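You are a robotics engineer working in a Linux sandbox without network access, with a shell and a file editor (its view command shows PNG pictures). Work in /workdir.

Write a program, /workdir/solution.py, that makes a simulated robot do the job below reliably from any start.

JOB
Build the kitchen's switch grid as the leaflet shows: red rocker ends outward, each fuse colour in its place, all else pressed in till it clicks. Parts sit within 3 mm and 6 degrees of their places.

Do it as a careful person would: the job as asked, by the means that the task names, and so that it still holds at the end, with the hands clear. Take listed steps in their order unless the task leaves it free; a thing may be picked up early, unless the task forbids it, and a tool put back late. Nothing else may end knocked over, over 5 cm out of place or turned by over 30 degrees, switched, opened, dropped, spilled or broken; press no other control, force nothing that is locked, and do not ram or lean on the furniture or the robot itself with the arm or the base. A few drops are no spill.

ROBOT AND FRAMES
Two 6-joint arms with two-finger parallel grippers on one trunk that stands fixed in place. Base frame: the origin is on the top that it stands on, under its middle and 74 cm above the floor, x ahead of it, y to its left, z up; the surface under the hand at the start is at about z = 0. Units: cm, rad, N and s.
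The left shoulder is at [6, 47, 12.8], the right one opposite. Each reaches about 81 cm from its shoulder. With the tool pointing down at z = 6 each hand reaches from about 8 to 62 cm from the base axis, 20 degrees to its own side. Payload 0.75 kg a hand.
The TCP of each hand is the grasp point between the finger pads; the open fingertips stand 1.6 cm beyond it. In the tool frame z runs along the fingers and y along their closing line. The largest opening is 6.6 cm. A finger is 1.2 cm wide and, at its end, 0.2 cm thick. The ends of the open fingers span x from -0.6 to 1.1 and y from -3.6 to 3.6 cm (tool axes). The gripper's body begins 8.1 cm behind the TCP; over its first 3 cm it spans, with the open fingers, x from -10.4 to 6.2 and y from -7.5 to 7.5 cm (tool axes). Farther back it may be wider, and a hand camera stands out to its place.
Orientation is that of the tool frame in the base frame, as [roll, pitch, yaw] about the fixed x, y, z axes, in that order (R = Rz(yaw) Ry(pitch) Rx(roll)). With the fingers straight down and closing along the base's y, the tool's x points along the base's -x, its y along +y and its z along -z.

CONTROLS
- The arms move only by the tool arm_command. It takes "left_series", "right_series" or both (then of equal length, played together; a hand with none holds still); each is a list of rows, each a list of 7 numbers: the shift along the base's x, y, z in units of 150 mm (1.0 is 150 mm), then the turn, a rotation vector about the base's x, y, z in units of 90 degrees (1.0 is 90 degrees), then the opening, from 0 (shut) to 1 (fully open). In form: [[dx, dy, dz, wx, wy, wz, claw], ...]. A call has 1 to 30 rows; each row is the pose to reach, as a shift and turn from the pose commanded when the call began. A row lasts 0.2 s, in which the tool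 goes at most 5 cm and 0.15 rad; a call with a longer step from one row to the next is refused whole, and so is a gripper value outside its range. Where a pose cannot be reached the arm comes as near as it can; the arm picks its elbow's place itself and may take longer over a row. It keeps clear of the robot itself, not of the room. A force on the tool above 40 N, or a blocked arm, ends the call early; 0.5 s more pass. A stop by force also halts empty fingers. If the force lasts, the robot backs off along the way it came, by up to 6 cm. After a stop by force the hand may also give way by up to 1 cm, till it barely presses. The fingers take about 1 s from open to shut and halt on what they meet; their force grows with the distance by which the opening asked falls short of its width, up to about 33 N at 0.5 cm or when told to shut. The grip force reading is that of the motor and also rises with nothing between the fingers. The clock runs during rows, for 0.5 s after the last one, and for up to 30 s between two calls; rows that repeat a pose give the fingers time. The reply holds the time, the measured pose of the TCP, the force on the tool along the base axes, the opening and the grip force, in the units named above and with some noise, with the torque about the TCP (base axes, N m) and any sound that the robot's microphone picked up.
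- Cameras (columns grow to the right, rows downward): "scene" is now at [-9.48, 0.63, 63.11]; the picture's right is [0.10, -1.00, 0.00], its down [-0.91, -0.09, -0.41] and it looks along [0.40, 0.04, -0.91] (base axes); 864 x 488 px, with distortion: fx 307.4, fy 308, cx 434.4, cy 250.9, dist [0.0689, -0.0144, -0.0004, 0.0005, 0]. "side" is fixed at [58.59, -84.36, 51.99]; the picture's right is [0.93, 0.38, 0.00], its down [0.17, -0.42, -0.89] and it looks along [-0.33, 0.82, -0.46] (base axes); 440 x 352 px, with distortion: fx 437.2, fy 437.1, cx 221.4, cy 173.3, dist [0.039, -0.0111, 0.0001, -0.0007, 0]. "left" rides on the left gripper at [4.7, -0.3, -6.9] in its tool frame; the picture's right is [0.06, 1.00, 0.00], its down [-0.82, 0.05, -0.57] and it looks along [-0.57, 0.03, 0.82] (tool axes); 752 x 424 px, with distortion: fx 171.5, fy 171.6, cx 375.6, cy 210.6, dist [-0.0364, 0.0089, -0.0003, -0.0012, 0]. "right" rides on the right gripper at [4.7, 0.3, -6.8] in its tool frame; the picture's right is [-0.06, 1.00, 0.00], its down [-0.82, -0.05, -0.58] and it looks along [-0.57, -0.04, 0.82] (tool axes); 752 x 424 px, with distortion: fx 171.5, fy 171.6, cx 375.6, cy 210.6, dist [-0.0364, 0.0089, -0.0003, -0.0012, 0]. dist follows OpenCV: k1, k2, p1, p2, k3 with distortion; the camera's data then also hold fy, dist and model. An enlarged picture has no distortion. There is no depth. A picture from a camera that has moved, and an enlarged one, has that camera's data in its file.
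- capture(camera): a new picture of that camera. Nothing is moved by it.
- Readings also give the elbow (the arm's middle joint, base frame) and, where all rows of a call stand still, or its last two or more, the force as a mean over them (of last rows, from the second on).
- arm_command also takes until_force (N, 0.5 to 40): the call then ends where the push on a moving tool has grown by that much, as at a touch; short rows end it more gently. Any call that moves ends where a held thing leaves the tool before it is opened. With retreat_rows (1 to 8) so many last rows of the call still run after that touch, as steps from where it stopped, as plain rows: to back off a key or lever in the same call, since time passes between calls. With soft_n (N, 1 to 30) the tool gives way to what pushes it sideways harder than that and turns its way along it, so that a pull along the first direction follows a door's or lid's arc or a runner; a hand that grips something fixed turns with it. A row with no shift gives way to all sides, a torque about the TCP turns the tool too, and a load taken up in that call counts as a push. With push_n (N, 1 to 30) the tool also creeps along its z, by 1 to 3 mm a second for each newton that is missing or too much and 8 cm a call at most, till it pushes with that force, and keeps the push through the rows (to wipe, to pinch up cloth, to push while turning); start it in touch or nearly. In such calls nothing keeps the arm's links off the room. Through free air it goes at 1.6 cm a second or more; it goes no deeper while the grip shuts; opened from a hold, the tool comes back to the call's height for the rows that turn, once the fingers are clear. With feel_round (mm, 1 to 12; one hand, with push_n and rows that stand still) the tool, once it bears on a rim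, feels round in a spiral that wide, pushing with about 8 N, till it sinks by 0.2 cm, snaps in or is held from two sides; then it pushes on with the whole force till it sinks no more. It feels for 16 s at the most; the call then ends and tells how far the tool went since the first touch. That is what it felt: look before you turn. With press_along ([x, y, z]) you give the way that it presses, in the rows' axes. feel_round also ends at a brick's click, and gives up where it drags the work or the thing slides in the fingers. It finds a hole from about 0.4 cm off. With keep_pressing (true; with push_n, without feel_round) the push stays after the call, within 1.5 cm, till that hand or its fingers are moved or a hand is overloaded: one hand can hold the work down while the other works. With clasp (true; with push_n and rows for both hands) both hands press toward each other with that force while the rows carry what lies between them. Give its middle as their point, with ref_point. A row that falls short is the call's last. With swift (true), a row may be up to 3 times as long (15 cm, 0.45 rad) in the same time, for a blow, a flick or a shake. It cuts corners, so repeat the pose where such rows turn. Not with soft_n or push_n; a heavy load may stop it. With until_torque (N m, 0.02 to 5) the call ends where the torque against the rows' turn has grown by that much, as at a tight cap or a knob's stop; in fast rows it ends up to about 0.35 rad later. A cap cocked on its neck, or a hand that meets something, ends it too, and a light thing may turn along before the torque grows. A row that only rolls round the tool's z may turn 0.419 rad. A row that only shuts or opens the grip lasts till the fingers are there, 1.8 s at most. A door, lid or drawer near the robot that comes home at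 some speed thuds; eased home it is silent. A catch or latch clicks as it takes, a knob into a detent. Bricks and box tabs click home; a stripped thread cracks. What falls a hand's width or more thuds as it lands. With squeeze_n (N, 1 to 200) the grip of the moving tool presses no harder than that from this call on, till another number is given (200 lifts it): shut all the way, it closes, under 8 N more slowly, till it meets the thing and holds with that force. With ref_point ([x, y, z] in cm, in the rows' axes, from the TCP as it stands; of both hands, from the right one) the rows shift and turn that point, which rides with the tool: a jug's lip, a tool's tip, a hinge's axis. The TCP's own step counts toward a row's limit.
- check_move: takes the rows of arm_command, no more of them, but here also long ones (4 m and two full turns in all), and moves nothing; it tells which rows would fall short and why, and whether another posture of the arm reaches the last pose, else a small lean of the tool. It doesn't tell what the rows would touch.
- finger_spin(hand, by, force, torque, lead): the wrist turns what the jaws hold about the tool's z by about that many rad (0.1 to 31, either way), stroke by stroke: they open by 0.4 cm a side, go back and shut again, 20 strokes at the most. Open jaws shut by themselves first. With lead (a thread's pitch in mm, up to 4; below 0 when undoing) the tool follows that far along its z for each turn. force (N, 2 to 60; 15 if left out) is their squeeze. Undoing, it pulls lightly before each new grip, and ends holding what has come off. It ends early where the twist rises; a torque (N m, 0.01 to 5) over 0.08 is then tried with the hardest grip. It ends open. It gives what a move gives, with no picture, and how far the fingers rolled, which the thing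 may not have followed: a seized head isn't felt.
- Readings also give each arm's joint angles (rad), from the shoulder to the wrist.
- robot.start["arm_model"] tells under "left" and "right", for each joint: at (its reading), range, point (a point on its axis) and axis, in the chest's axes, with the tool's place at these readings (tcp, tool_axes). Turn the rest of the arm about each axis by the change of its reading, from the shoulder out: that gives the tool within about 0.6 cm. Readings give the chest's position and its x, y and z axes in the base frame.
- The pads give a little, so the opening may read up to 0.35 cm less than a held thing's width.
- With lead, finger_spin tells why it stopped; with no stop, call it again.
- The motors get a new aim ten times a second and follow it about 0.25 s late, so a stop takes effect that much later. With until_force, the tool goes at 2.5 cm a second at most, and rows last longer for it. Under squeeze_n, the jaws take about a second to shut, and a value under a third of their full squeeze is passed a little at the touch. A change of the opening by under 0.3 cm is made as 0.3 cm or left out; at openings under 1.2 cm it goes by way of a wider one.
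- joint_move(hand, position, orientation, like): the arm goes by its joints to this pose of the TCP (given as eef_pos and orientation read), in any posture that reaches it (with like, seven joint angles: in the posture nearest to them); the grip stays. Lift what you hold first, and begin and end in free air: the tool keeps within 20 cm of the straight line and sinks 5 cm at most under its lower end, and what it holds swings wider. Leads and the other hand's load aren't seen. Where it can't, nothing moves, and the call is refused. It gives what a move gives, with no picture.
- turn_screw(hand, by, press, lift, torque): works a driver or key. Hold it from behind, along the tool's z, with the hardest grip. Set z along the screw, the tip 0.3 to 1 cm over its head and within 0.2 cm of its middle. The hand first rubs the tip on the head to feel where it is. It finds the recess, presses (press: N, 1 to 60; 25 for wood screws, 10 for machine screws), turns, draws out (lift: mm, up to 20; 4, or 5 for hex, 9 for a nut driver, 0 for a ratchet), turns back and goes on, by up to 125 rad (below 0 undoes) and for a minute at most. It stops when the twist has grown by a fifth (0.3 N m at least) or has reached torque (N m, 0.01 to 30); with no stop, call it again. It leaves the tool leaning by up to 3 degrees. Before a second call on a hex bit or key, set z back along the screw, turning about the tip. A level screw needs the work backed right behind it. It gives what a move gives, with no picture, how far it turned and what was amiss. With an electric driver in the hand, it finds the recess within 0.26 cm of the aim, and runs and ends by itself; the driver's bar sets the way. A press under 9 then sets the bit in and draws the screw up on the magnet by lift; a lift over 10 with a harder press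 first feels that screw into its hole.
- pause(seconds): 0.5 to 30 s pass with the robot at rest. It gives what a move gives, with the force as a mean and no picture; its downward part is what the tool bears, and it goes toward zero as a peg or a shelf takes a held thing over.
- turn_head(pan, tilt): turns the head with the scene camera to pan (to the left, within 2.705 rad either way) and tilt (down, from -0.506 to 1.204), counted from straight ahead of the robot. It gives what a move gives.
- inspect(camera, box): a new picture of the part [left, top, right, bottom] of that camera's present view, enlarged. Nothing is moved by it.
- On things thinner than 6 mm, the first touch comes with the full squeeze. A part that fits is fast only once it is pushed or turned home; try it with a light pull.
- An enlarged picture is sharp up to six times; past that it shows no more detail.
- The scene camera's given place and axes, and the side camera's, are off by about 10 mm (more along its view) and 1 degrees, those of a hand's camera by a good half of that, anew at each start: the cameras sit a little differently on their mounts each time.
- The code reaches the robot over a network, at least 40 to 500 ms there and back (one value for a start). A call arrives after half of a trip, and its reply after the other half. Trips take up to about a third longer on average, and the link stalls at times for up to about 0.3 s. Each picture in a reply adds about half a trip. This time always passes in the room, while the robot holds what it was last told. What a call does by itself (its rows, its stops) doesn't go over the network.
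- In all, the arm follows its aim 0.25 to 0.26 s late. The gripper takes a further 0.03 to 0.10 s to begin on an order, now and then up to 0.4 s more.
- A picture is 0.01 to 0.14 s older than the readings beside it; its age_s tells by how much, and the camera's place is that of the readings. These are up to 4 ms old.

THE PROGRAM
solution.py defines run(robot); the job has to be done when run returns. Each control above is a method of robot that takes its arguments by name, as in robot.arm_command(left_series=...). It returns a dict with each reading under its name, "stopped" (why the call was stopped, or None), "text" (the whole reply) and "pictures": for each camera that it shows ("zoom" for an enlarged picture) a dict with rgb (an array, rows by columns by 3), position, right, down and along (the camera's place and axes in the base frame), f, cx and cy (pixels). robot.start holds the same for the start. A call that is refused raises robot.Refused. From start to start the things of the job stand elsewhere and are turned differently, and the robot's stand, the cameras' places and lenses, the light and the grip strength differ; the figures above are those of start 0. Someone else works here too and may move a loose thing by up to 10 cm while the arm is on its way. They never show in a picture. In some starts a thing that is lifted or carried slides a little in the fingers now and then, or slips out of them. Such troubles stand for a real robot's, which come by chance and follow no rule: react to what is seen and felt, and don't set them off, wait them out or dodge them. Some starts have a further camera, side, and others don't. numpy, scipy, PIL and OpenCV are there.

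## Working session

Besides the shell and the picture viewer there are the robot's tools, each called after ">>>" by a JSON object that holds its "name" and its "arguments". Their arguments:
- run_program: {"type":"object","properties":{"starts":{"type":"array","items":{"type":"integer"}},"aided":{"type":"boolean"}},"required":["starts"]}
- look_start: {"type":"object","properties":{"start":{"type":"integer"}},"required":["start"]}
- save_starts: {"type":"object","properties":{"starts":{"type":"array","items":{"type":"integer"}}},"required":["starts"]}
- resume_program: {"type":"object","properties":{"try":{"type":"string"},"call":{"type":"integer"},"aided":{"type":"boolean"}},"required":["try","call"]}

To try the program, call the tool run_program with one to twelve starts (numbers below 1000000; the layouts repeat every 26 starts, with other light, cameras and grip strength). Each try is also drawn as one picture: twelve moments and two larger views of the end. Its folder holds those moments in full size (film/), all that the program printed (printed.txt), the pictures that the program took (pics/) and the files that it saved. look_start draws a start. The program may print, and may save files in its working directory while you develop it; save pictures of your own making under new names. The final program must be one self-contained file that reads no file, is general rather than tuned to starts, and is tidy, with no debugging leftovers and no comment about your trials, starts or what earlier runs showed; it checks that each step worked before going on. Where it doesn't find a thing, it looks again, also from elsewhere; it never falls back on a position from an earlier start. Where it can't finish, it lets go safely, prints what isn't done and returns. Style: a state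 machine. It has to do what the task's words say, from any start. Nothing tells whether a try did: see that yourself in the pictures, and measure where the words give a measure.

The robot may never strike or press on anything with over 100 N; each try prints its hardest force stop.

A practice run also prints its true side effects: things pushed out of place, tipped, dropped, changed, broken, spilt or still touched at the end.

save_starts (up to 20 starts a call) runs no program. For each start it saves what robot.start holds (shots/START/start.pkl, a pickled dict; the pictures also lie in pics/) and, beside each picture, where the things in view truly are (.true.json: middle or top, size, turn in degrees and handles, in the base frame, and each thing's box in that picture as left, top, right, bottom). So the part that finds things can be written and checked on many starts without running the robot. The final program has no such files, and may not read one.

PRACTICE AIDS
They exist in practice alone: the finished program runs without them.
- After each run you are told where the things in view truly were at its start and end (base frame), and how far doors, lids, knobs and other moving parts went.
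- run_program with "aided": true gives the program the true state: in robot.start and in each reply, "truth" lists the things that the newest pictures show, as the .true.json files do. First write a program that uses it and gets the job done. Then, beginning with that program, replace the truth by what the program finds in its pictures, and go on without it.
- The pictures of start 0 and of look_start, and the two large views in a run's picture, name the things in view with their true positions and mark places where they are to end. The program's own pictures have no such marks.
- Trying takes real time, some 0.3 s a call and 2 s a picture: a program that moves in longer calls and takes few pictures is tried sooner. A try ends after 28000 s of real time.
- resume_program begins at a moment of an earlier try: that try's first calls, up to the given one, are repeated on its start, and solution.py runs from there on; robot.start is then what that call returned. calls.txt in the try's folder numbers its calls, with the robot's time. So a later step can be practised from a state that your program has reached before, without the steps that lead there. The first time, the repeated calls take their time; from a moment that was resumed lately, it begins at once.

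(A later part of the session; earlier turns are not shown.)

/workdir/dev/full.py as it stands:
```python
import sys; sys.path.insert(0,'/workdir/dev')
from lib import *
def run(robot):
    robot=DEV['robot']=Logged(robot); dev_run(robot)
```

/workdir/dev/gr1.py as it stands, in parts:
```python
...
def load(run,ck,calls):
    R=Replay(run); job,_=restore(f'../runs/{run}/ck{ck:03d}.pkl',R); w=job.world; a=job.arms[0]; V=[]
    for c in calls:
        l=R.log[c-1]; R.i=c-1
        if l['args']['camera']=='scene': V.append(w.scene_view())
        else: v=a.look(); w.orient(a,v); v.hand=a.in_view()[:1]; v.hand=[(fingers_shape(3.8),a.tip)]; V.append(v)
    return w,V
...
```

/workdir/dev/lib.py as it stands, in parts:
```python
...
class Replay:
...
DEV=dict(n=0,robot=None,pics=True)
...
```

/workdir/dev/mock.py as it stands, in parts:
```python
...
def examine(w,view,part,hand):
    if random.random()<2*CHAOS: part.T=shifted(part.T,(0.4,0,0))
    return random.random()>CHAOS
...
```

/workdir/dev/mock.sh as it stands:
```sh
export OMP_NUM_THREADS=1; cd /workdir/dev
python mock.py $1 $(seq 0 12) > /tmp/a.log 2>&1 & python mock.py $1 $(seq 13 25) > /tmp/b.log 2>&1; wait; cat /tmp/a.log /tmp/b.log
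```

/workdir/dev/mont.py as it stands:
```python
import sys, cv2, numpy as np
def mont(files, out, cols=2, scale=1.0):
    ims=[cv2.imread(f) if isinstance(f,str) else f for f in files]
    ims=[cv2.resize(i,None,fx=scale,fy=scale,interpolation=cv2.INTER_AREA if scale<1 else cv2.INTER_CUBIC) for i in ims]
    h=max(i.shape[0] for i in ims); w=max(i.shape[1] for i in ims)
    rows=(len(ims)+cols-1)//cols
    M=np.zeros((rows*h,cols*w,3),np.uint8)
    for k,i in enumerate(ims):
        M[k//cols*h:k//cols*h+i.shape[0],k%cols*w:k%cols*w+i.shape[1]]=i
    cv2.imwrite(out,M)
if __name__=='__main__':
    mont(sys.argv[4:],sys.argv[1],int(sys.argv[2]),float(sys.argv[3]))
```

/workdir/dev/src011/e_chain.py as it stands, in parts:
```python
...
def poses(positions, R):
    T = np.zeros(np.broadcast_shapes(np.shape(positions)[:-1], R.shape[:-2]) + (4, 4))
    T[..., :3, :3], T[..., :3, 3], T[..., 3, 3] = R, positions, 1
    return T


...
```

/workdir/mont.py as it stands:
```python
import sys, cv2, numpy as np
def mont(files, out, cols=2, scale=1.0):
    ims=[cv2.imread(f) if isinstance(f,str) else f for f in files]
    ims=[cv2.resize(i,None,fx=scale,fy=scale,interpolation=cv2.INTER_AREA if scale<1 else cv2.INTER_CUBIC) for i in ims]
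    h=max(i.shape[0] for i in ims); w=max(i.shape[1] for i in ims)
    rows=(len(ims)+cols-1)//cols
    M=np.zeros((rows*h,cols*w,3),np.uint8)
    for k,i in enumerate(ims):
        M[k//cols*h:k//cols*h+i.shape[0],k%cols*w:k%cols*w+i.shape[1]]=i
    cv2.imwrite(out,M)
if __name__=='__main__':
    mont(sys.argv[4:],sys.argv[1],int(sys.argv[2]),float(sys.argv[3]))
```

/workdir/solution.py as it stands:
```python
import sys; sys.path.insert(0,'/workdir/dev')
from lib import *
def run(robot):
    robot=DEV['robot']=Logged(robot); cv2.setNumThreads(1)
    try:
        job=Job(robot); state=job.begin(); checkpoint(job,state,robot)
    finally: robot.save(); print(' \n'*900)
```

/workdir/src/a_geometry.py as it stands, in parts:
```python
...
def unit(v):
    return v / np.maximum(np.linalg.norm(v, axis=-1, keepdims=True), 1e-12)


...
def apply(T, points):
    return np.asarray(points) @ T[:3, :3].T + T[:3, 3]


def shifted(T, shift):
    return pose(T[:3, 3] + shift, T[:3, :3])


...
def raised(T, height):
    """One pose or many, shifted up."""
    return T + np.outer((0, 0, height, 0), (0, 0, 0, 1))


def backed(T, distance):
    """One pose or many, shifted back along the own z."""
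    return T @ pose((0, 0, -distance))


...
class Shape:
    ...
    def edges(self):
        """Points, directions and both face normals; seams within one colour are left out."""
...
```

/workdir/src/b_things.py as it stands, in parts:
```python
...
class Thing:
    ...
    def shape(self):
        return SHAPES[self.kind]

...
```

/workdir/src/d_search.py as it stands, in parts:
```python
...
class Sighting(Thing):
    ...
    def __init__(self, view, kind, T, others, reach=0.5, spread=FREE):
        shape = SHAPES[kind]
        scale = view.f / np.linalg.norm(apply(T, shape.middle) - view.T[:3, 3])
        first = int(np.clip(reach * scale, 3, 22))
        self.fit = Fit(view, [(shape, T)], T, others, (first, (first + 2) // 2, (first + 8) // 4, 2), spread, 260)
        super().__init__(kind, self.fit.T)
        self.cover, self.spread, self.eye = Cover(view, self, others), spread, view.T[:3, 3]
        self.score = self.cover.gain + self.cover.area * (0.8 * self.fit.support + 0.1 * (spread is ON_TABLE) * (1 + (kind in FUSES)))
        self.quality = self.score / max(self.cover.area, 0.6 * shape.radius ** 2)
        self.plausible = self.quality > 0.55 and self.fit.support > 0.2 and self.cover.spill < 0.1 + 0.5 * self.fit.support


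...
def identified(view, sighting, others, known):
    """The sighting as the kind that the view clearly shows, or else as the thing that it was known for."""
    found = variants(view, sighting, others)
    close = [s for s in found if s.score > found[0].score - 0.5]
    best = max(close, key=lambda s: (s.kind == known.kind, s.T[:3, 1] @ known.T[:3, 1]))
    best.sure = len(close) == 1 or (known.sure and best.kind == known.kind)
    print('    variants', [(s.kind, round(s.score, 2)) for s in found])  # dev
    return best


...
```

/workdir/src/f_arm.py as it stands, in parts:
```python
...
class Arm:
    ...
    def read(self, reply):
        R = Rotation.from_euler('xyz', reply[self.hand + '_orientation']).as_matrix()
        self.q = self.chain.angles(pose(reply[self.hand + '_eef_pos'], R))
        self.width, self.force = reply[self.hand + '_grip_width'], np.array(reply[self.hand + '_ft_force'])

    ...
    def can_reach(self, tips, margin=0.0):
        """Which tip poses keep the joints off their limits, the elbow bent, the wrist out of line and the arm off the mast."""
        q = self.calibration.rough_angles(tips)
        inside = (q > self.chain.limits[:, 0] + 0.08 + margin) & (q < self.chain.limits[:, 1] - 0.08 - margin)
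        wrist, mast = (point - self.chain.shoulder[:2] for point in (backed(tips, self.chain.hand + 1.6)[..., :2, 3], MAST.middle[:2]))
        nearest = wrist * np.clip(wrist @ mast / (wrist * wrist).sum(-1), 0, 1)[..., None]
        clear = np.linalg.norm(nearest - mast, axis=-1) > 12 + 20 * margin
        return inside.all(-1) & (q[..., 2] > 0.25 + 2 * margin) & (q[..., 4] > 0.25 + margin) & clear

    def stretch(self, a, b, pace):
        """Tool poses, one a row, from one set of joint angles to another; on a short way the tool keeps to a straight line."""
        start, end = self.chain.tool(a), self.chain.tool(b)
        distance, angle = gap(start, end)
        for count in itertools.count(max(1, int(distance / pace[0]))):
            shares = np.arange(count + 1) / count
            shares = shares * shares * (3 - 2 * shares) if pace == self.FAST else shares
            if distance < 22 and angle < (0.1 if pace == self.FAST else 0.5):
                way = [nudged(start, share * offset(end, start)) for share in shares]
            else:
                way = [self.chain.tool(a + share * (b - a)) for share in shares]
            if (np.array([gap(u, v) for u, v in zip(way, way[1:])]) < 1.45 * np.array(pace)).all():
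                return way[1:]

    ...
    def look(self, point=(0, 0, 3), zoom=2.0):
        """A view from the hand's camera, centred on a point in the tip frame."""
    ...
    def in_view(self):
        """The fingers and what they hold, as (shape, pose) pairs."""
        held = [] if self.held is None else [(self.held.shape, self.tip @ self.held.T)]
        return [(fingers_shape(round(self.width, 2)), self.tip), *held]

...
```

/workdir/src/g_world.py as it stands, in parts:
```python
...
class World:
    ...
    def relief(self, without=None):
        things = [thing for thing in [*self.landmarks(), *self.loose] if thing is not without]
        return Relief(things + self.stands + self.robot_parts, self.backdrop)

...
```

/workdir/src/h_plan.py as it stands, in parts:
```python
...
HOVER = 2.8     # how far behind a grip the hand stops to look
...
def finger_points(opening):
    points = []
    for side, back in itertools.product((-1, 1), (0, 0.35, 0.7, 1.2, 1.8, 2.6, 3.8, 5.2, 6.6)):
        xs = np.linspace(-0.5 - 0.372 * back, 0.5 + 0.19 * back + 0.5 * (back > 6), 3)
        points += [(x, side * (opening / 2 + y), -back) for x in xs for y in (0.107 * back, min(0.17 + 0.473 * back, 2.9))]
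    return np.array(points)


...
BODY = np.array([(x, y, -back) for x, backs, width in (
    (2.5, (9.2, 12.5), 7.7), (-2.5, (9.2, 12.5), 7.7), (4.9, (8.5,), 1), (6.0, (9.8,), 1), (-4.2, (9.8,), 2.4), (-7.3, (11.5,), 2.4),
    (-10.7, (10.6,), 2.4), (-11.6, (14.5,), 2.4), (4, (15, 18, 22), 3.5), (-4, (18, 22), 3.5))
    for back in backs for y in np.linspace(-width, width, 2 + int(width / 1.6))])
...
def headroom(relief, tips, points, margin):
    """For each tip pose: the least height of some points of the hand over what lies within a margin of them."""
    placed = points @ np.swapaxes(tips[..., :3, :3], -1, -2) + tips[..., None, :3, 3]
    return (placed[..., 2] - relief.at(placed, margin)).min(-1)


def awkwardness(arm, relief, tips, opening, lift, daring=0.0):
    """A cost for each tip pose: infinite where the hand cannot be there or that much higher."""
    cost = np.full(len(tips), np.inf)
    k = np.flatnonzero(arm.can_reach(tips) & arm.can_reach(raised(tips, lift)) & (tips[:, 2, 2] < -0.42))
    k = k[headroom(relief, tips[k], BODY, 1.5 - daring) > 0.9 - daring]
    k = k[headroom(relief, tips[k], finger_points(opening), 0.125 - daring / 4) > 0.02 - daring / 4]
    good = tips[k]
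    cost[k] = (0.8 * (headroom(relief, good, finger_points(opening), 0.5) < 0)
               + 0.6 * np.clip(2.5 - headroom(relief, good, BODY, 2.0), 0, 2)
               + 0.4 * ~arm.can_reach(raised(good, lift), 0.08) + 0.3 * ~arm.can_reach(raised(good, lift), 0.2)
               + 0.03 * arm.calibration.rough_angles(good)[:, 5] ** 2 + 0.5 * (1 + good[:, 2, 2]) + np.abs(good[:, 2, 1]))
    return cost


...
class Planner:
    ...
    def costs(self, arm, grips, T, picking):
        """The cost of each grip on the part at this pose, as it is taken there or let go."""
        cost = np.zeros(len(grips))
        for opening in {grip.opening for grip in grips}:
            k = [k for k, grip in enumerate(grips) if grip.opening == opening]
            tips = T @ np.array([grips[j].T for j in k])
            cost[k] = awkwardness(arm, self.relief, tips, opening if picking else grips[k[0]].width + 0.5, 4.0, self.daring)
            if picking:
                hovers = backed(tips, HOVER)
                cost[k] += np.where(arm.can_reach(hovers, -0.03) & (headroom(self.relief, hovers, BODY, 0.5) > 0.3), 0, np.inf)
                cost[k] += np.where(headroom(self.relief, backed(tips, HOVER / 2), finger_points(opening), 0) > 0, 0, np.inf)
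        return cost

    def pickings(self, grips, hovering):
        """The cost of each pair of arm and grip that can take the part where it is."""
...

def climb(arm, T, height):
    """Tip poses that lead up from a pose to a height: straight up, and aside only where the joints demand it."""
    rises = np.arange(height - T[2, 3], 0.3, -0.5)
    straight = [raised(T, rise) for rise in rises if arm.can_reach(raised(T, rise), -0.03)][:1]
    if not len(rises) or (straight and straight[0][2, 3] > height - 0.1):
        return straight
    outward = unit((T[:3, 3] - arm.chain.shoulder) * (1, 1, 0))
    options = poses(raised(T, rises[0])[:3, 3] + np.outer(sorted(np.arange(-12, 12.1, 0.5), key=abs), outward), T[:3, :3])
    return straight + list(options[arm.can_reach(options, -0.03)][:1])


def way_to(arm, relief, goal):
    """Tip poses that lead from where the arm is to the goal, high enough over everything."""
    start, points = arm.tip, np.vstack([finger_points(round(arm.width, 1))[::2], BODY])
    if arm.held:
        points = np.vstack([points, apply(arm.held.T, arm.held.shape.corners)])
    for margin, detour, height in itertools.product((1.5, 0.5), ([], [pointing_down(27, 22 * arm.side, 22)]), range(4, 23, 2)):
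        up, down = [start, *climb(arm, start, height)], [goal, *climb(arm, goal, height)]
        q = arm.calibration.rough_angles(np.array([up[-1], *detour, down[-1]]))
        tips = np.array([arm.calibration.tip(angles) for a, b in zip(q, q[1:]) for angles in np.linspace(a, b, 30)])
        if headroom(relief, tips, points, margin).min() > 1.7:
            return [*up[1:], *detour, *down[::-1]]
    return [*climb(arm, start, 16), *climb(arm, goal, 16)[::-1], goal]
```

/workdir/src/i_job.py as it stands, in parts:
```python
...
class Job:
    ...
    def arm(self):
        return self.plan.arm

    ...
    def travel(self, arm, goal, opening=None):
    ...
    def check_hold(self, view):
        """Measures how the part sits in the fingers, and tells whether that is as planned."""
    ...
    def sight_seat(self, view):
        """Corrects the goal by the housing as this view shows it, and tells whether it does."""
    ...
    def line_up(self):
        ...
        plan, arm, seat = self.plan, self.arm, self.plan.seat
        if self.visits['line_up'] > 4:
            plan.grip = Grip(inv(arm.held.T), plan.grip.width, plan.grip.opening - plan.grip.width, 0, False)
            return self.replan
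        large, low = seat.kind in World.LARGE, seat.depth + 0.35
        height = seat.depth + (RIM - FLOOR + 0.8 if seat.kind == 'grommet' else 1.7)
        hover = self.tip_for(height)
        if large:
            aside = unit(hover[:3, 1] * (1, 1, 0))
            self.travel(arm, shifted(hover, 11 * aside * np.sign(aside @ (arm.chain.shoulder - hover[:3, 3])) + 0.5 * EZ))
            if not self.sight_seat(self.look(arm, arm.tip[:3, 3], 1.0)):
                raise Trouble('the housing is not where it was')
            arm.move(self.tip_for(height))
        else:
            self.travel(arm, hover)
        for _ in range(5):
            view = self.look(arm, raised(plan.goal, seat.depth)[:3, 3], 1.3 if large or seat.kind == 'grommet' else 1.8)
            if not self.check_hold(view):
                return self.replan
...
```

```bash
cd /workdir; python - <<'EOF'
def sub(path, a, b):
    s=open(path).read(); assert s.count(a)==1, (path,a,s.count(a)); open(path,'w').write(s.replace(a,b))
def between(path, a, b, new):
    s=open(path).read(); i=s.index(a); j=s.index(b,i) if b else len(s); open(path,'w').write(s[:i]+new+s[j:])
H='src/h_plan.py'; F='src/f_arm.py'; J='src/i_job.py'
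between(H,"                hovers = backed(tips, HOVER)","        return cost\n",'''                hovers = backed(tips, HOVER)
                clear = (arm.can_reach(hovers, -0.03) & (headroom(self.relief, hovers, BODY, 1.0) > 0.5)
                         & (headroom(self.relief, hovers, finger_points(opening), 0.5 - self.daring / 2) > 0.3)
                         & (headroom(self.relief, backed(tips, HOVER / 2), finger_points(opening), 0) > 0))
                cost[k] += np.where(clear, 0, np.inf)
''')
between(H,"    rises = np.arange(height","    outward =",'''    if height < T[2, 3] + 0.3:
        return []
    steps = np.array([raised(T, rise) for rise in np.linspace(0.3, height - T[2, 3], 30)])
    straight = list(steps[np.logical_and.accumulate(arm.can_reach(steps, -0.04))][-1:])
    if straight and straight[0][2, 3] > height - 0.01:
        return straight
''')
sub(H,"raised(T, rises[0])[:3, 3] +","steps[-1, :3, 3] +")
sub(H,'''    start, points = arm.tip, np.vstack([finger_points(round(arm.width, 1))[::2], BODY])
    if arm.held:
        points = np.vstack([points, apply(arm.held.T, arm.held.shape.corners)])
''','''    start, points = arm.tip, hand_points(arm)
''')
sub(H,"def climb(",'''def hand_points(arm):
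    """Points on the hand and on what it holds."""
    held = [] if arm.held is None else [apply(arm.held.T, arm.held.shape.edges[0][::5])]
    return np.vstack([finger_points(round(arm.width, 1))[::2], BODY, *held])


def beside(arm, relief, T):
    """A pose of the tips to one side of this one, from which the camera sees past a large thing in the hand."""
    shifts = [(*(T[:2, :2] @ rot(EZ * angle)[:2, 1] * 11), 0.6) for angle in (0, np.pi, 0.6, -0.6, np.pi + 0.6, np.pi - 0.6)]
    tips = poses(T[:3, 3] + shifts, T[:3, :3])
    return tips[np.argmax(2 * (headroom(relief, tips, hand_points(arm), 2.5) > 1) + 2 * arm.can_reach(tips) + arm.can_reach(tips, 0.1))]


def climb(''')
sub(J,'''            aside = unit(hover[:3, 1] * (1, 1, 0))
            self.travel(arm, shifted(hover, 11 * aside * np.sign(aside @ (arm.chain.shoulder - hover[:3, 3])) + 0.5 * EZ))
''','''            self.travel(arm, beside(arm, self.world.relief(), hover))
''')
sub(F,"(q[..., 4] > 0.25 + margin) & clear","(q[..., 4] > 0.35 + margin) & (np.abs(q[..., 5]) < 2.9 - margin) & clear")
sub(F,"return inside.all(-1) & (q[..., 2] > 0.25 + 2 * margin) & (q","return inside.all(-1) & (q[..., 2] > 0.25 + 2 * margin) & (q")
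sub(F,'''        for count in itertools.count(max(1, int(distance / pace[0]))):''','''        for count in itertools.count(max(1, int(distance / pace[0]), int(np.abs(b - a).max() / 0.3))):''')
EOF
bash dev/mock.sh | cut -c1-130 | head -120
```

```text
0 t 491 calls 305 cpu 11 picks 29 the switch grid is built
1 t 432 calls 270 cpu 9 picks 25 the switch grid is built
2 t 399 calls 253 cpu 7 picks 24 the switch grid is built
   78 approach HIT -0.0 at [20.4 35.8  3.4][24.  1. 11.][20. 36.  3.]
3 t 399 calls 243 cpu 6 picks 22 the switch grid is built
4 t 465 calls 285 cpu 9 picks 27 the switch grid is built
   105 approach HIT 0.1 at [30.1 18.9  3.6][33. 13. 10.][30. 19.  4.]
5 t 363 calls 232 cpu 6 picks 22 the switch grid is built
6 t 337 calls 214 cpu 6 picks 20 the switch grid is built
7 t 472 calls 285 cpu 13 picks 27 the switch grid is built
8 t 360 calls 228 cpu 6 picks 21 the switch grid is built
9 t 417 calls 262 cpu 9 picks 25 the switch grid is built
10 t 376 calls 236 cpu 6 picks 21 the switch grid is built
11 t 396 calls 244 cpu 7 picks 22 the switch grid is built
12 t 351 calls 224 cpu 6 picks 21 the switch grid is built
13 t 463 calls 295 cpu 10 picks 27 the switch grid is built
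14 t 389 calls 242 cpu 7 picks 22 the switch grid is built
15 t 361 calls 222 cpu 7 picks 20 the switch grid is built
   89 approach HIT 0.3 at [18.1 43.7  3.9][30. 10. 11.][18. 44.  4.]
16 t 503 calls 297 cpu 12 picks 28 the switch grid is built
17 t 383 calls 234 cpu 6 picks 21 the switch grid is built
18 t 445 calls 269 cpu 9 picks 25 the switch grid is built
19 t 371 calls 237 cpu 7 picks 22 the switch grid is built
20 t 462 calls 284 cpu 9 picks 26 the switch grid is built
21 t 547 calls 322 cpu 16 picks 31 the switch grid is built
22 t 402 calls 251 cpu 7 picks 24 the switch grid is built
23 t 423 calls 261 cpu 9 picks 25 the switch grid is built
24 t 434 calls 270 cpu 10 picks 26 the switch grid is built
25 t 475 calls 293 cpu 9 picks 28 the switch grid is built
```

```bash
cd /workdir/dev; ls ../runs/011_start9/ ../runs/011_start0 | grep ck | tr '\n' ' '; cat > t1.py <<'EOF'
from lib import *
DEV['pics']=False; cv2.setNumThreads(1)
for run in ('011_start9','011_start0'):
  R=Replay(run)
  for f in sorted(glob.glob(f'/workdir/runs/{run}/ck*.pkl')):
    job,name=pickle.load(open(f,'rb')); n=int(f[-7:-4]); w=job.world; w.misses,w.fumbles,w.stands=[],[],[]
    for t in [*w.loose,*w.large.values()]: t.sure=False
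    for h in [job,w,*job.arms]: h.robot=R
    k=next((k for k in range(n,len(R.log)) if R.log[k]['name']=='inspect'),None)
    if k is None or R.log[k]['args']['camera']=='scene': continue
    arm=[a for a in job.arms if a.hand==R.log[k]['args']['camera']][0]; arm.read(R.log[k-1]['reply']); R.i=k; t0=time.process_time()
    view=job.look(arm,arm.tip[:3,3]); print(run,n,name,end=' ')
    if name=='line_up':
        arm.held.sure=False; print(arm.held.kind); ok=job.check_hold(view); print('   ->',ok,job.sight_seat(view),'%.2fs'%(time.process_time()-t0))
    else:
        part=min([*w.loose,*w.large.values()],key=lambda p:np.linalg.norm(p.middle-arm.tip[:3,3])+9*('board' in p.kind)); print(part.kind)
        print('   ->',w.examine(view,part,arm.in_view()),part.sure,'%.2fs'%(time.process_time()-t0))
EOF
OMP_NUM_THREADS=1 python t1.py 2>&1 | grep -v orient | cut -c1-150
```

```text
ck031.pkl ck036.pkl ck061.pkl ck066.pkl ck097.pkl ck103.pkl ck132.pkl ck135.pkl ck148.pkl ck150.pkl ck161.pkl ck194.pkl ck031.pkl ck036.pkl ck068.pkl ck075.pkl ck105.pkl ck108.pkl ck127.pkl ck161.pkl ck174.pkl ck195.pkl ck224.pkl ck230.pkl ck261.pkl ck263.pkl ck273.pkl 011_start9 31 choose grommet
    variants [('grommet', np.float64(8.33))]
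    examine grommet q1.39 sup0.61 spill0.12 tilt 0 False rest 0.00 [-0.8 -0.3 -0.  -0.  -0.   0.5]
   -> True True 1.14s
011_start9 36 line_up grommet
Traceback (most recent call last):
  File "/workdir/dev/t1.py", line 14, in <module>
    arm.held.sure=False; print(arm.held.kind); ok=job.check_hold(view); print('   ->',ok,job.sight_seat(view),'%.2fs'%(time.process_time()-t0))
                                                  ~~~~~~~~~~~~~~^^^^^^
  File "/workdir/src/i_job.py", line 80, in check_hold
    if best.fit.support < 0.45 or gap(best.T, arm.tip @ held.T)[0] > 0.2 or grip.rough:
                                                                            ^^^^^^^^^^
AttributeError: 'Grip' object has no attribute 'rough'
```

```bash
cd /workdir/dev; sed -i 's/^DEV\[.pics.\]=False; cv2.setNumThreads(1)$/DEV["pics"]=False; cv2.setNumThreads(1); Grip.rough=False/' t1.py; sed -i "s/round(s.score, 2)) for s in found/round(float(s.score), 2)) for s in found/" ../src/d_search.py; OMP_NUM_THREADS=1 python t1.py 2>&1 | grep -v orient | cut -c1-150
```

```text
011_start9 31 choose grommet
    variants [('grommet', 8.33)]
    examine grommet q1.39 sup0.61 spill0.12 tilt 0 False rest 0.00 [-0.8 -0.3 -0.  -0.  -0.   0.5]
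   -> True True 1.22s
011_start9 36 line_up grommet
    hold sup 0.68 n 85 q1.26 [ 0.3  0.1 -0.4  0.1 -0.3  0. ]
    housing sup 0.54 n 133 [-0.1  0.   0.   0.   0.  -0. ]
   -> True True 0.12s
011_start9 68 choose frame
    examine frame sup0.49 [-0.1 -0.  -0.1 -0.  -0.2  0.1]
   -> True False 0.10s
011_start9 75 line_up frame
    hold sup 0.62 n 260 q1.35 [-0.1  0.3 -0.   0.3  0.2  0.1]
    housing sup 0.53 n 139 [ 0.3 -0.1 -0.   0.   0.  -0.1]
   -> True True 0.15s
011_start9 105 choose switch
    variants [('switch', 20.52), ('holder', 14.64), ('switch', 14.41)]
    examine switch q1.46 sup0.74 spill0.04 tilt 3 False rest 0.07 [ 1.3  1.1 -3.8 13.3 -7.3 -0.9]
   -> True True 1.03s
011_start9 108 choose switch
    variants [('switch', 21.04), ('holder', 15.67), ('switch', 14.69)]
    examine switch q1.24 sup0.42 spill0.03 tilt 0 True rest 0.00 [-0.   0.3  0.1 -3.9 -0.6 -0.1]
   -> True True 0.35s
011_start9 127 line_up switch
    variants [('switch', 17.14), ('holder', 11.05), ('switch', 10.27)]
    hold sup 0.47 n 243 q1.03 [-1.5  0.   0.7  0.2  1.7  0. ]
    housing sup 0.41 n 394 [ 0.  -0.1  0.1  0.   0.1 -0. ]
   -> True True 0.20s
011_start9 161 choose switch
    variants [('switch', 19.85), ('holder', 14.54), ('switch', 14.0)]
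    examine switch q1.21 sup0.59 spill0.03 tilt 70 False rest 0.22 [-1.5 -1.  -1.5  0.6 -0.   0.3]
   -> True True 0.61s
011_start9 174 choose switch
    variants [('switch', 19.55), ('holder', 13.22), ('switch', 12.88)]
    examine switch q1.23 sup0.46 spill0.03 tilt 0 False rest 0.25 [ 0.9 -2.  -2.  -0.6 -0.7  0.4]
   -> True True 0.48s
011_start9 195 line_up switch
    variants [('switch', 15.87), ('holder', 10.18), ('switch', 9.36)]
    hold sup 0.37 n 246 q0.90 [ 1.5 -0.1 -1.8  1.2  9.4  0.8]
    housing sup 0.52 n 371 [ 0.  -0.  -0.1  0.   0.  -0. ]
   -> True True 0.39s
011_start9 224 choose holder
    variants [('holder', 22.73), ('switch', 15.86), ('switch', 15.53)]
    examine holder q1.43 sup0.59 spill0.03 tilt 0 True rest 0.02 [ 0.2  0.2 -0.  -0.6 -0.2  0. ]
   -> True True 0.44s
011_start9 230 line_up holder
    variants [('holder', 13.53), ('switch', 8.62), ('switch', 8.44)]
    hold sup 0.50 n 221 q0.91 [-1.6  0.   0.9 -0.4  0.2 -0. ]
    housing sup 0.37 n 375 [-0.1  0.1  0.   0.   0.  -0.1]
   -> True True 0.21s
011_start9 261 choose red fuse
    variants [('red fuse', 8.11), ('brown fuse', 0.4), ('black fuse', 0.22)]
    examine red fuse q1.35 sup0.38 spill0.11 tilt 85 True rest 0.02 [ 0.8  0.5 -3.4 -5.9 -4.2 -0.6]
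   -> True True 0.65s
011_start9 273 choose red fuse
    variants [('red fuse', 6.83), ('brown fuse', 0.41), ('black fuse', -0.12)]
    examine red fuse q1.18 sup0.33 spill0.07 tilt 86 True rest 0.00 [ 0.9  0.6 -3.1 -6.2 -2.9 -1.3]
   -> True True 0.46s
011_start0 31 choose grommet
    variants [('grommet', 8.45)]
    examine grommet q1.43 sup0.71 spill0.13 tilt 0 False rest 0.00 [-0.2  0.3 -0.4 -0.  -0.  -0.4]
   -> True True 0.80s
011_start0 36 line_up grommet
    hold sup 0.30 n 86 q1.08 [-0.5 -0.   0.3  0.1 -0.4 -0. ]
    housing sup 0.67 n 87 [ 0.  0.  0. -0. -0. -0.]
   -> True True 0.23s
011_start0 61 choose frame
    examine frame sup0.47 [-0.2  0.1 -0.2  0.  -0.5 -0.2]
   -> True False 0.10s
011_start0 66 line_up frame
    hold sup 0.65 n 276 q1.35 [ 0.3  0.1  0.2  0.5  0.3 -0.1]
    housing sup 0.50 n 134 [ 0.3 -0.   0.1 -0.   0.  -0.3]
   -> True True 0.21s
011_start0 97 choose switch
    variants [('switch', 17.84), ('switch', 12.92), ('holder', 12.87)]
    examine switch q1.31 sup0.47 spill0.17 tilt 85 True rest 0.00 [ 0.8 -0.4 -0.4  0.4  1.7  0.4]
   -> True True 0.49s
011_start0 103 line_up switch
    variants [('switch', 12.32), ('holder', 7.28), ('switch', 5.63)]
    hold sup 0.48 n 131 q0.96 [-4.2  0.7  6.6  0.2  0.1  1.6]
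    housing sup 0.46 n 404 [ 0.1  0.   0.1  0.   0.1 -0.1]
   -> False True 0.39s
011_start0 132 choose switch
    variants [('holder', 12.27), ('switch', 11.96), ('switch', 11.18)]
    examine switch q0.89 sup0.33 spill0.04 tilt 31 False rest 0.77 [  11.8   -6.1   -0.4  -35.8  -30.5 -166.6]
   -> True False 0.43s
011_start0 135 choose switch
    variants [('switch', 19.89), ('holder', 14.72), ('switch', 13.72)]
    examine switch q1.43 sup0.72 spill0.39 tilt 81 False rest 0.35 [ 0.2  0.1 -0.5  1.7  4.4  1.3]
   -> True True 0.34s
011_start0 148 choose switch
    variants [('switch', 18.32), ('holder', 13.69), ('switch', 12.72)]
    examine switch q1.35 sup0.55 spill0.03 tilt 0 True rest 0.00 [ 1.6 -0.6 -5.3 16.4 -7.2  4. ]
   -> True True 0.44s
011_start0 150 choose switch
    variants [('switch', 19.27), ('switch', 13.29), ('holder', 12.95)]
    examine switch q1.19 sup0.40 spill0.02 tilt 0 True rest 0.00 [ 0.  -0.1 -0.6 -1.3 -1.1  0. ]
   -> True True 0.43s
011_start0 161 line_up switch
    variants [('switch', 14.02), ('holder', 10.06), ('switch', 8.14)]
    hold sup 0.39 n 241 q0.87 [ 2.1  0.1  0.9  0.2 -1.   0.1]
    housing sup 0.42 n 401 [-0.  -0.1  0.1  0.  -0.  -0.1]
   -> True True 0.38s
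011_start0 194 choose switch
    variants [('switch', 17.94), ('holder', 13.47), ('switch', 12.33)]
    examine switch q1.17 sup0.41 spill0.37 tilt 87 False rest 0.20 [ 1.5 -1.3 -1.2 -1.7 -0.1 -2.8]
   -> False False 0.56s
```

```bash
cd /workdir; python - <<'EOF'
def sub(path, a, b):
    s=open(path).read(); assert s.count(a)==1, (path,a,s.count(a)); open(path,'w').write(s.replace(a,b))
sub('src/d_search.py',"self.cover.spill < 0.1 + 0.5 * self.fit.support","self.cover.spill < 0.1 + 0.7 * self.fit.support * self.quality")
EOF
cp dev/full.py solution.py; df -h /workdir | tail -1
```

```text
/dev/vda        252G  4.2G   78G   6% /
```

>>> {"name": "run_program", "arguments": {"starts": [54,58,60,64], "aided": true}}

```text
start 54: the program ran to its end; ended at 1474 s after 1137 calls; force stops 7, the hardest at 43 N; side effects: none; picture: runs/014_start54/film.png
truly, at the start (base frame, cm): switch housing middle [26.0, -1.0, 3.4], turned 63.0 degrees; fuse carrier middle [23.3, -16.1, 3.0], turned 37.0 degrees; fuse carrier middle [15.6, -26.4, 0.6], turned 26.0 degrees; fuse carrier middle [21.1, -37.8, 3.0], turned -53.0 degrees; fuse carrier middle [26.1, -33.7, 3.0], turned -160.0 degrees; cable grommet middle [37.7, 35.5, 2.0], turned -151.0 degrees; cable grommet middle [28.8, 27.3, 2.0], turned 106.0 degrees; grid frame middle [40.5, 24.5, 2.5], turned -90.0 degrees; switch module middle [21.6, 15.2, 2.4], turned 58.0 degrees; fuse holder middle [35.3, -40.2, 2.0], turned -99.0 degrees; switch module middle [41.6, 11.3, 1.6], turned -94.0 degrees; fuse holder middle [29.4, -24.8, 3.0], turned -90.0 degrees; switch module middle [19.9, 34.7, 2.0], turned 173.0 degrees; fuse holder middle [34.4, -16.5, 2.4], turned 90.0 degrees; switch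 module middle [28.0, 37.5, 2.0], turned 100.0 degrees; fuse holder middle [28.7, -42.0, 1.8], turned -107.0 degrees
truly, at the end (base frame, cm): switch housing middle [25.2, -0.8, 3.4], turned 59.0 degrees; fuse carrier middle [25.7, -6.0, 6.8], turned 60.0 degrees; fuse carrier middle [27.1, -3.6, 6.8], turned -120.0 degrees; fuse carrier middle [28.5, -1.2, 6.8], turned -121.0 degrees; fuse carrier middle [30.0, 1.2, 6.8], turned -121.0 degrees; cable grommet middle [23.4, -3.8, 2.2], turned 133.0 degrees; cable grommet middle [26.7, 1.8, 2.5], turned 129.0 degrees; grid frame middle [25.2, -0.8, 6.0], turned 59.0 degrees; switch module middle [23.2, 1.9, 6.0], turned 59.0 degrees; fuse holder middle [30.0, 1.2, 5.8], turned -121.0 degrees; switch module middle [20.3, -2.9, 6.0], turned 59.0 degrees; fuse holder middle [27.1, -3.6, 5.8], turned -121.0 degrees; switch module middle [24.7, 4.3, 6.0], turned 59.0 degrees; fuse holder middle [25.7, -6.0, 5.8], turned 59.0 degrees; switch module middle [21.8, -0.5, 6.0], turned 59.0 degrees; fuse holder middle [28.5, -1.2, 5.8], turned -121.0 degrees
 7, the hardest at 43 N
    orient right blur 4 tries 2 sup 0.16 n 58 [ 2.9 -0.2  1.1  1.9 -2.3 -5.1]
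    hold sup 0.56 n 230 q1.17 [ 0.2  0.2  0.6 -0.2 -0.9  0.5]
    housing sup 0.04 n 91 [-1.1 -0.8 -0.   0.  -0.  -0. ]
    plate [-5.7  0.4 -1.7  0.4 -0.9 -1.3] [ 5.6 -7.4  9.4]
[1129 1461s cpu247] check_seat
    seat sup 0.55 q1.19 [-3.3 -0.2  1.8 -1.3  1.2 -0.3]
[1130 1461s cpu247] press
    push 7 [-0.  -2.   1.  -0.3  0.1 -0. ] [ 0.3 -0.2 16.4] 0.0
    push 14 [-0.1 -1.9  0.9 -0.4 -0.1 -0.1] [-4.  -9.5 20.8] 0.0
   TEXT heard: snap | stops so far: 7, the hardest at 43 N
    push 21 [-0.4 -1.7 -0.3 -0.6  0.  -0.1] [-2.2 -5.8 30.6] 0.0
[1136 1472s cpu247] choose
the switch grid is built

start 58: the program ran to its end; ended at 890 s after 742 calls; force stops 3, the hardest at 42 N; side effects: none; picture: runs/014_start58/film.png
truly, at the start (base frame, cm): switch housing middle [35.5, -1.8, 3.4], turned 108.0 degrees; fuse carrier middle [23.2, -40.0, 1.8], turned -46.0 degrees; fuse carrier middle [35.0, -16.3, 3.0], turned -73.0 degrees; fuse carrier middle [41.4, -38.5, 3.0], turned -143.0 degrees; fuse carrier middle [41.4, -16.6, 3.0], turned 33.0 degrees; cable grommet middle [32.3, 35.0, 2.0], turned -94.0 degrees; cable grommet middle [40.8, 35.4, 2.0], turned 178.0 degrees; grid frame middle [40.5, 24.5, 2.5], turned -90.0 degrees; switch module middle [29.7, 28.3, 2.4], turned -41.0 degrees; fuse holder middle [29.4, -19.4, 3.0], turned -90.0 degrees; switch module middle [20.5, 37.0, 1.9], turned 86.0 degrees; fuse holder middle [29.4, -24.8, 3.0], turned -90.0 degrees; switch module middle [22.7, 14.9, 2.4], turned 123.0 degrees; fuse holder middle [29.4, -30.2, 3.0], turned -90.0 degrees; switch module middle [35.7, 11.6, 1.8], turned -90.0 degrees; fuse holder middle [19.1, -24.1, 1.8], turned -148.0 degrees
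truly, at the end (base frame, cm): switch housing middle [35.3, -0.4, 3.4], turned 113.0 degrees; fuse carrier middle [37.6, 2.1, 6.8], turned 113.0 degrees; fuse carrier middle [38.7, -0.5, 6.8], turned -67.0 degrees; fuse carrier middle [39.8, -3.1, 6.8], turned -67.0 degrees; fuse carrier middle [36.6, 4.7, 6.8], turned 113.0 degrees; cable grommet middle [34.0, 2.8, 2.2], turned -103.0 degrees; cable grommet middle [36.6, -3.5, 2.2], turned 143.0 degrees; grid frame middle [35.3, -0.4, 6.0], turned 113.0 degrees; switch module middle [34.1, -5.4, 6.0], turned 112.0 degrees; fuse holder middle [37.6, 2.1, 5.8], turned -67.0 degrees; switch module middle [33.0, -2.9, 6.0], turned 113.0 degrees; fuse holder middle [39.8, -3.1, 5.8], turned 113.0 degrees; switch module middle [31.9, -0.3, 6.0], turned 113.0 degrees; fuse holder middle [38.7, -0.5, 5.8], turned 113.0 degrees; switch module middle [30.8, 2.3, 6.0], turned 113.0 degrees; fuse holder middle [36.5, 4.7, 5.8], turned -67.0 degrees
rient right blur 3 tries 0 sup 0.49 n 44 [-1.2 -1.3 -0.3 -5.2  4.8  1. ]
    housing sup 0.57 n 43 [ 1.5  1.8  0.  -0.   0.   0. ]
line_up: the housing is not where it was
TROUBLE Trouble
[731 874s cpu117] recover
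  follow housing [-0. -0.  0. -0. -0. -0.] 0.51
[735 879s cpu117] replan
  PLAN right plate [34.9 -0.5  8.5] tilt 5 w3.4 slant 5 -> 0 seat [35.2  1.3  7.3] cost 0.4
[735 879s cpu117] line_up
    orient right blur 3 tries 0 sup 0.47 n 45 [-1.6 -1.4  0.1 -4.2  4.4  1.2]
    housing sup 0.51 n 44 [ 1.8  1.7 -0.  -0.   0.  -0. ]
line_up: the housing is not where it was
TROUBLE Trouble
[737 882s cpu117] recover
    down [ 2.1 -1.4  0.4 -0.1 -0.1 -0.1] [2.1 2.4 3.9]
not in place: plate

start 60: the program ran to its end; ended at 894 s after 691 calls; force stops 0; side effects: none; picture: runs/014_start60/film.png
truly, at the start (base frame, cm): switch housing middle [29.7, 4.7, 3.4], turned -1.0 degrees; fuse carrier middle [22.5, -29.3, 3.0], turned 9.0 degrees; fuse carrier middle [16.1, -14.7, 3.0], turned -91.0 degrees; fuse carrier middle [31.9, -10.3, 1.8], turned 23.0 degrees; fuse carrier middle [20.0, -15.7, 3.0], turned 31.0 degrees; cable grommet middle [21.1, 36.8, 2.0], turned 79.0 degrees; cable grommet middle [22.2, 28.0, 2.0], turned -89.0 degrees; grid frame middle [35.5, 29.5, 2.5], turned -90.0 degrees; switch module middle [14.7, 28.0, 2.0], turned 170.0 degrees; fuse holder middle [20.8, -20.3, 2.4], turned -112.0 degrees; switch module middle [24.2, 32.2, 3.2], turned -90.0 degrees; fuse holder middle [31.7, -36.2, 1.7], turned -91.0 degrees; switch module middle [18.4, 20.6, 2.4], turned 31.0 degrees; fuse holder middle [21.6, -25.5, 3.0], turned -91.0 degrees; switch module middle [32.6, 42.6, 1.9], turned 72.0 degrees; fuse holder middle [23.7, -33.7, 2.4], turned -91.0 degrees
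truly, at the end (base frame, cm): switch housing middle [29.0, 5.4, 3.4], turned 1.0 degrees; fuse carrier middle [22.5, -29.3, 3.0], turned 9.0 degrees; fuse carrier middle [16.1, -14.7, 3.0], turned -91.0 degrees; fuse carrier middle [31.9, -10.3, 1.8], turned 23.0 degrees; fuse carrier middle [20.0, -15.7, 3.0], turned 31.0 degrees; cable grommet middle [25.6, 5.3, 2.2], turned 94.0 degrees; cable grommet middle [32.4, 5.4, 2.2], turned -24.0 degrees; grid frame middle [29.0, 5.4, 6.0], turned 1.0 degrees; switch module middle [33.2, 8.6, 6.0], turned 1.0 degrees; fuse holder middle [20.8, -20.3, 2.4], turned -112.0 degrees; switch module middle [29.8, 8.5, 7.4], turned 1.0 degrees; fuse holder middle [31.7, -36.2, 1.7], turned -91.0 degrees; switch module middle [24.8, 8.4, 6.0], turned 1.0 degrees; fuse holder middle [21.6, -25.5, 3.0], turned -91.0 degrees; switch module middle [21.6, 36.5, 2.4], turned -93.0 degrees; fuse holder middle [23.7, -33.7, 2.4], turned -91.0 degrees
  1.   -2. ] [0.6 0.5 0.8]
[684 882s cpu190] choose
[684 882s cpu191] approach
  PLAN left switch [22.  35.7  2.4] tilt 86 w3.4 slant 58 -> -27 seat [27.8  7.6  6.3] cost 65.8
    orient left blur 8 tries 0 sup 0.50 n 95 [ 0.1  0.3  0.2  0.3 -0.9  0.5]
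    variants [('switch', 16.62), ('holder', 13.99), ('switch', 11.46)]
    examine switch q1.08 sup0.44 spill0.02 tilt 85 True rest 0.02 [ 0.2 -1.8 -0.   0.4 -0.   0.2]
[687 887s cpu191] grasp
   TEXT stops so far: 4
   TEXT stops so far: 4
    landed [-18.5  -3.4 -70.8   0.4  -0.4  -2.4] [-0.2  1.8  3. ]
[690 891s cpu191] choose
not in place: switch, switch, holder, holder, holder, holder, brown fuse, red fuse, brown fuse, black fuse, plate

start 64: the program ran to its end; ended at 1510 s after 982 calls; force stops 2, the hardest at 42 N; side effects: none; picture: runs/014_start64/film.png
truly, at the start (base frame, cm): switch housing middle [25.7, -1.4, 3.4], turned 176.0 degrees; fuse carrier middle [31.4, -18.2, 3.0], turned -153.0 degrees; fuse carrier middle [38.0, -37.3, 3.0], turned 8.0 degrees; fuse carrier middle [15.6, -37.3, 0.6], turned -124.0 degrees; fuse carrier middle [27.3, -29.8, 3.0], turned 134.0 degrees; cable grommet middle [21.5, 28.3, 2.0], turned 86.0 degrees; cable grommet middle [19.9, 34.2, 1.0], turned 100.0 degrees; grid frame middle [40.5, 24.5, 2.5], turned -90.0 degrees; switch module middle [35.7, 13.6, 2.4], turned -9.0 degrees; fuse holder middle [41.0, -14.8, 2.0], turned 85.0 degrees; switch module middle [22.6, 15.6, 2.4], turned -136.0 degrees; fuse holder middle [29.4, -24.8, 3.0], turned -90.0 degrees; switch module middle [29.2, 21.8, 3.2], turned -90.0 degrees; fuse holder middle [28.7, -41.1, 1.2], turned 93.0 degrees; switch module middle [25.0, 33.8, 2.4], turned -20.0 degrees; fuse holder middle [29.4, -35.6, 3.0], turned -90.0 degrees
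truly, at the end (base frame, cm): switch housing middle [25.4, -2.2, 3.4], turned 176.0 degrees; fuse carrier middle [29.8, 0.6, 6.8], turned 177.0 degrees; fuse carrier middle [27.0, 0.7, 6.8], turned -3.0 degrees; fuse carrier middle [24.2, 0.9, 6.8], turned -3.0 degrees; fuse carrier middle [27.8, -38.2, 2.1], turned 128.0 degrees; cable grommet middle [22.0, -2.0, 2.2], turned 113.0 degrees; cable grommet middle [28.8, -2.4, 2.2], turned -37.0 degrees; grid frame middle [25.4, -2.2, 6.0], turned 176.0 degrees; switch module middle [23.8, -5.2, 6.0], turned 176.0 degrees; fuse holder middle [29.8, 0.6, 5.8], turned -3.0 degrees; switch module middle [29.4, -5.6, 6.0], turned 177.0 degrees; fuse holder middle [27.0, 0.8, 5.8], turned 176.0 degrees; switch module middle [21.0, -5.1, 6.0], turned 176.0 degrees; fuse holder middle [21.4, 1.1, 5.8], turned -3.0 degrees; switch module middle [26.6, -5.4, 6.0], turned 176.0 degrees; fuse holder middle [24.2, 0.9, 5.8], turned 176.0 degrees
1.7] tilt  87 kept
    orient left blur 4 tries 0 sup 0.64 n 163 [ 0.1  0.2  0.5 -0.  -0.8 -0.8]
  black fuse [ 28.  -37.9   1.7] tilt  87 kept
    orient right blur 4 tries 0 sup 0.57 n 388 [ 1.7 -0.8 -2.3  1.6 -3.6  0.6]
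  black fuse [ 28.  -37.9   1.7] tilt  87 kept
    orient right blur 4 tries 0 sup 0.44 n 266 [-0.7  0.8  0.1  4.3  1.   0.5]
  black fuse [ 28.  -37.9   1.7] tilt  87 kept
    orient right blur 4 tries 0 sup 0.49 n 183 [-0.8 -1.4 -0.6  3.3 -1.1  3.8]
  black fuse [ 28.  -37.9   1.7] tilt  87 kept
    orient right blur 4 tries 0 sup 0.48 n 160 [-0.3 -0.5  0.3  1.5  0.7 -3.1]
  black fuse [ 28.  -37.9   1.7] tilt  87 kept
search: no red fuse is to be found
TROUBLE Trouble
```

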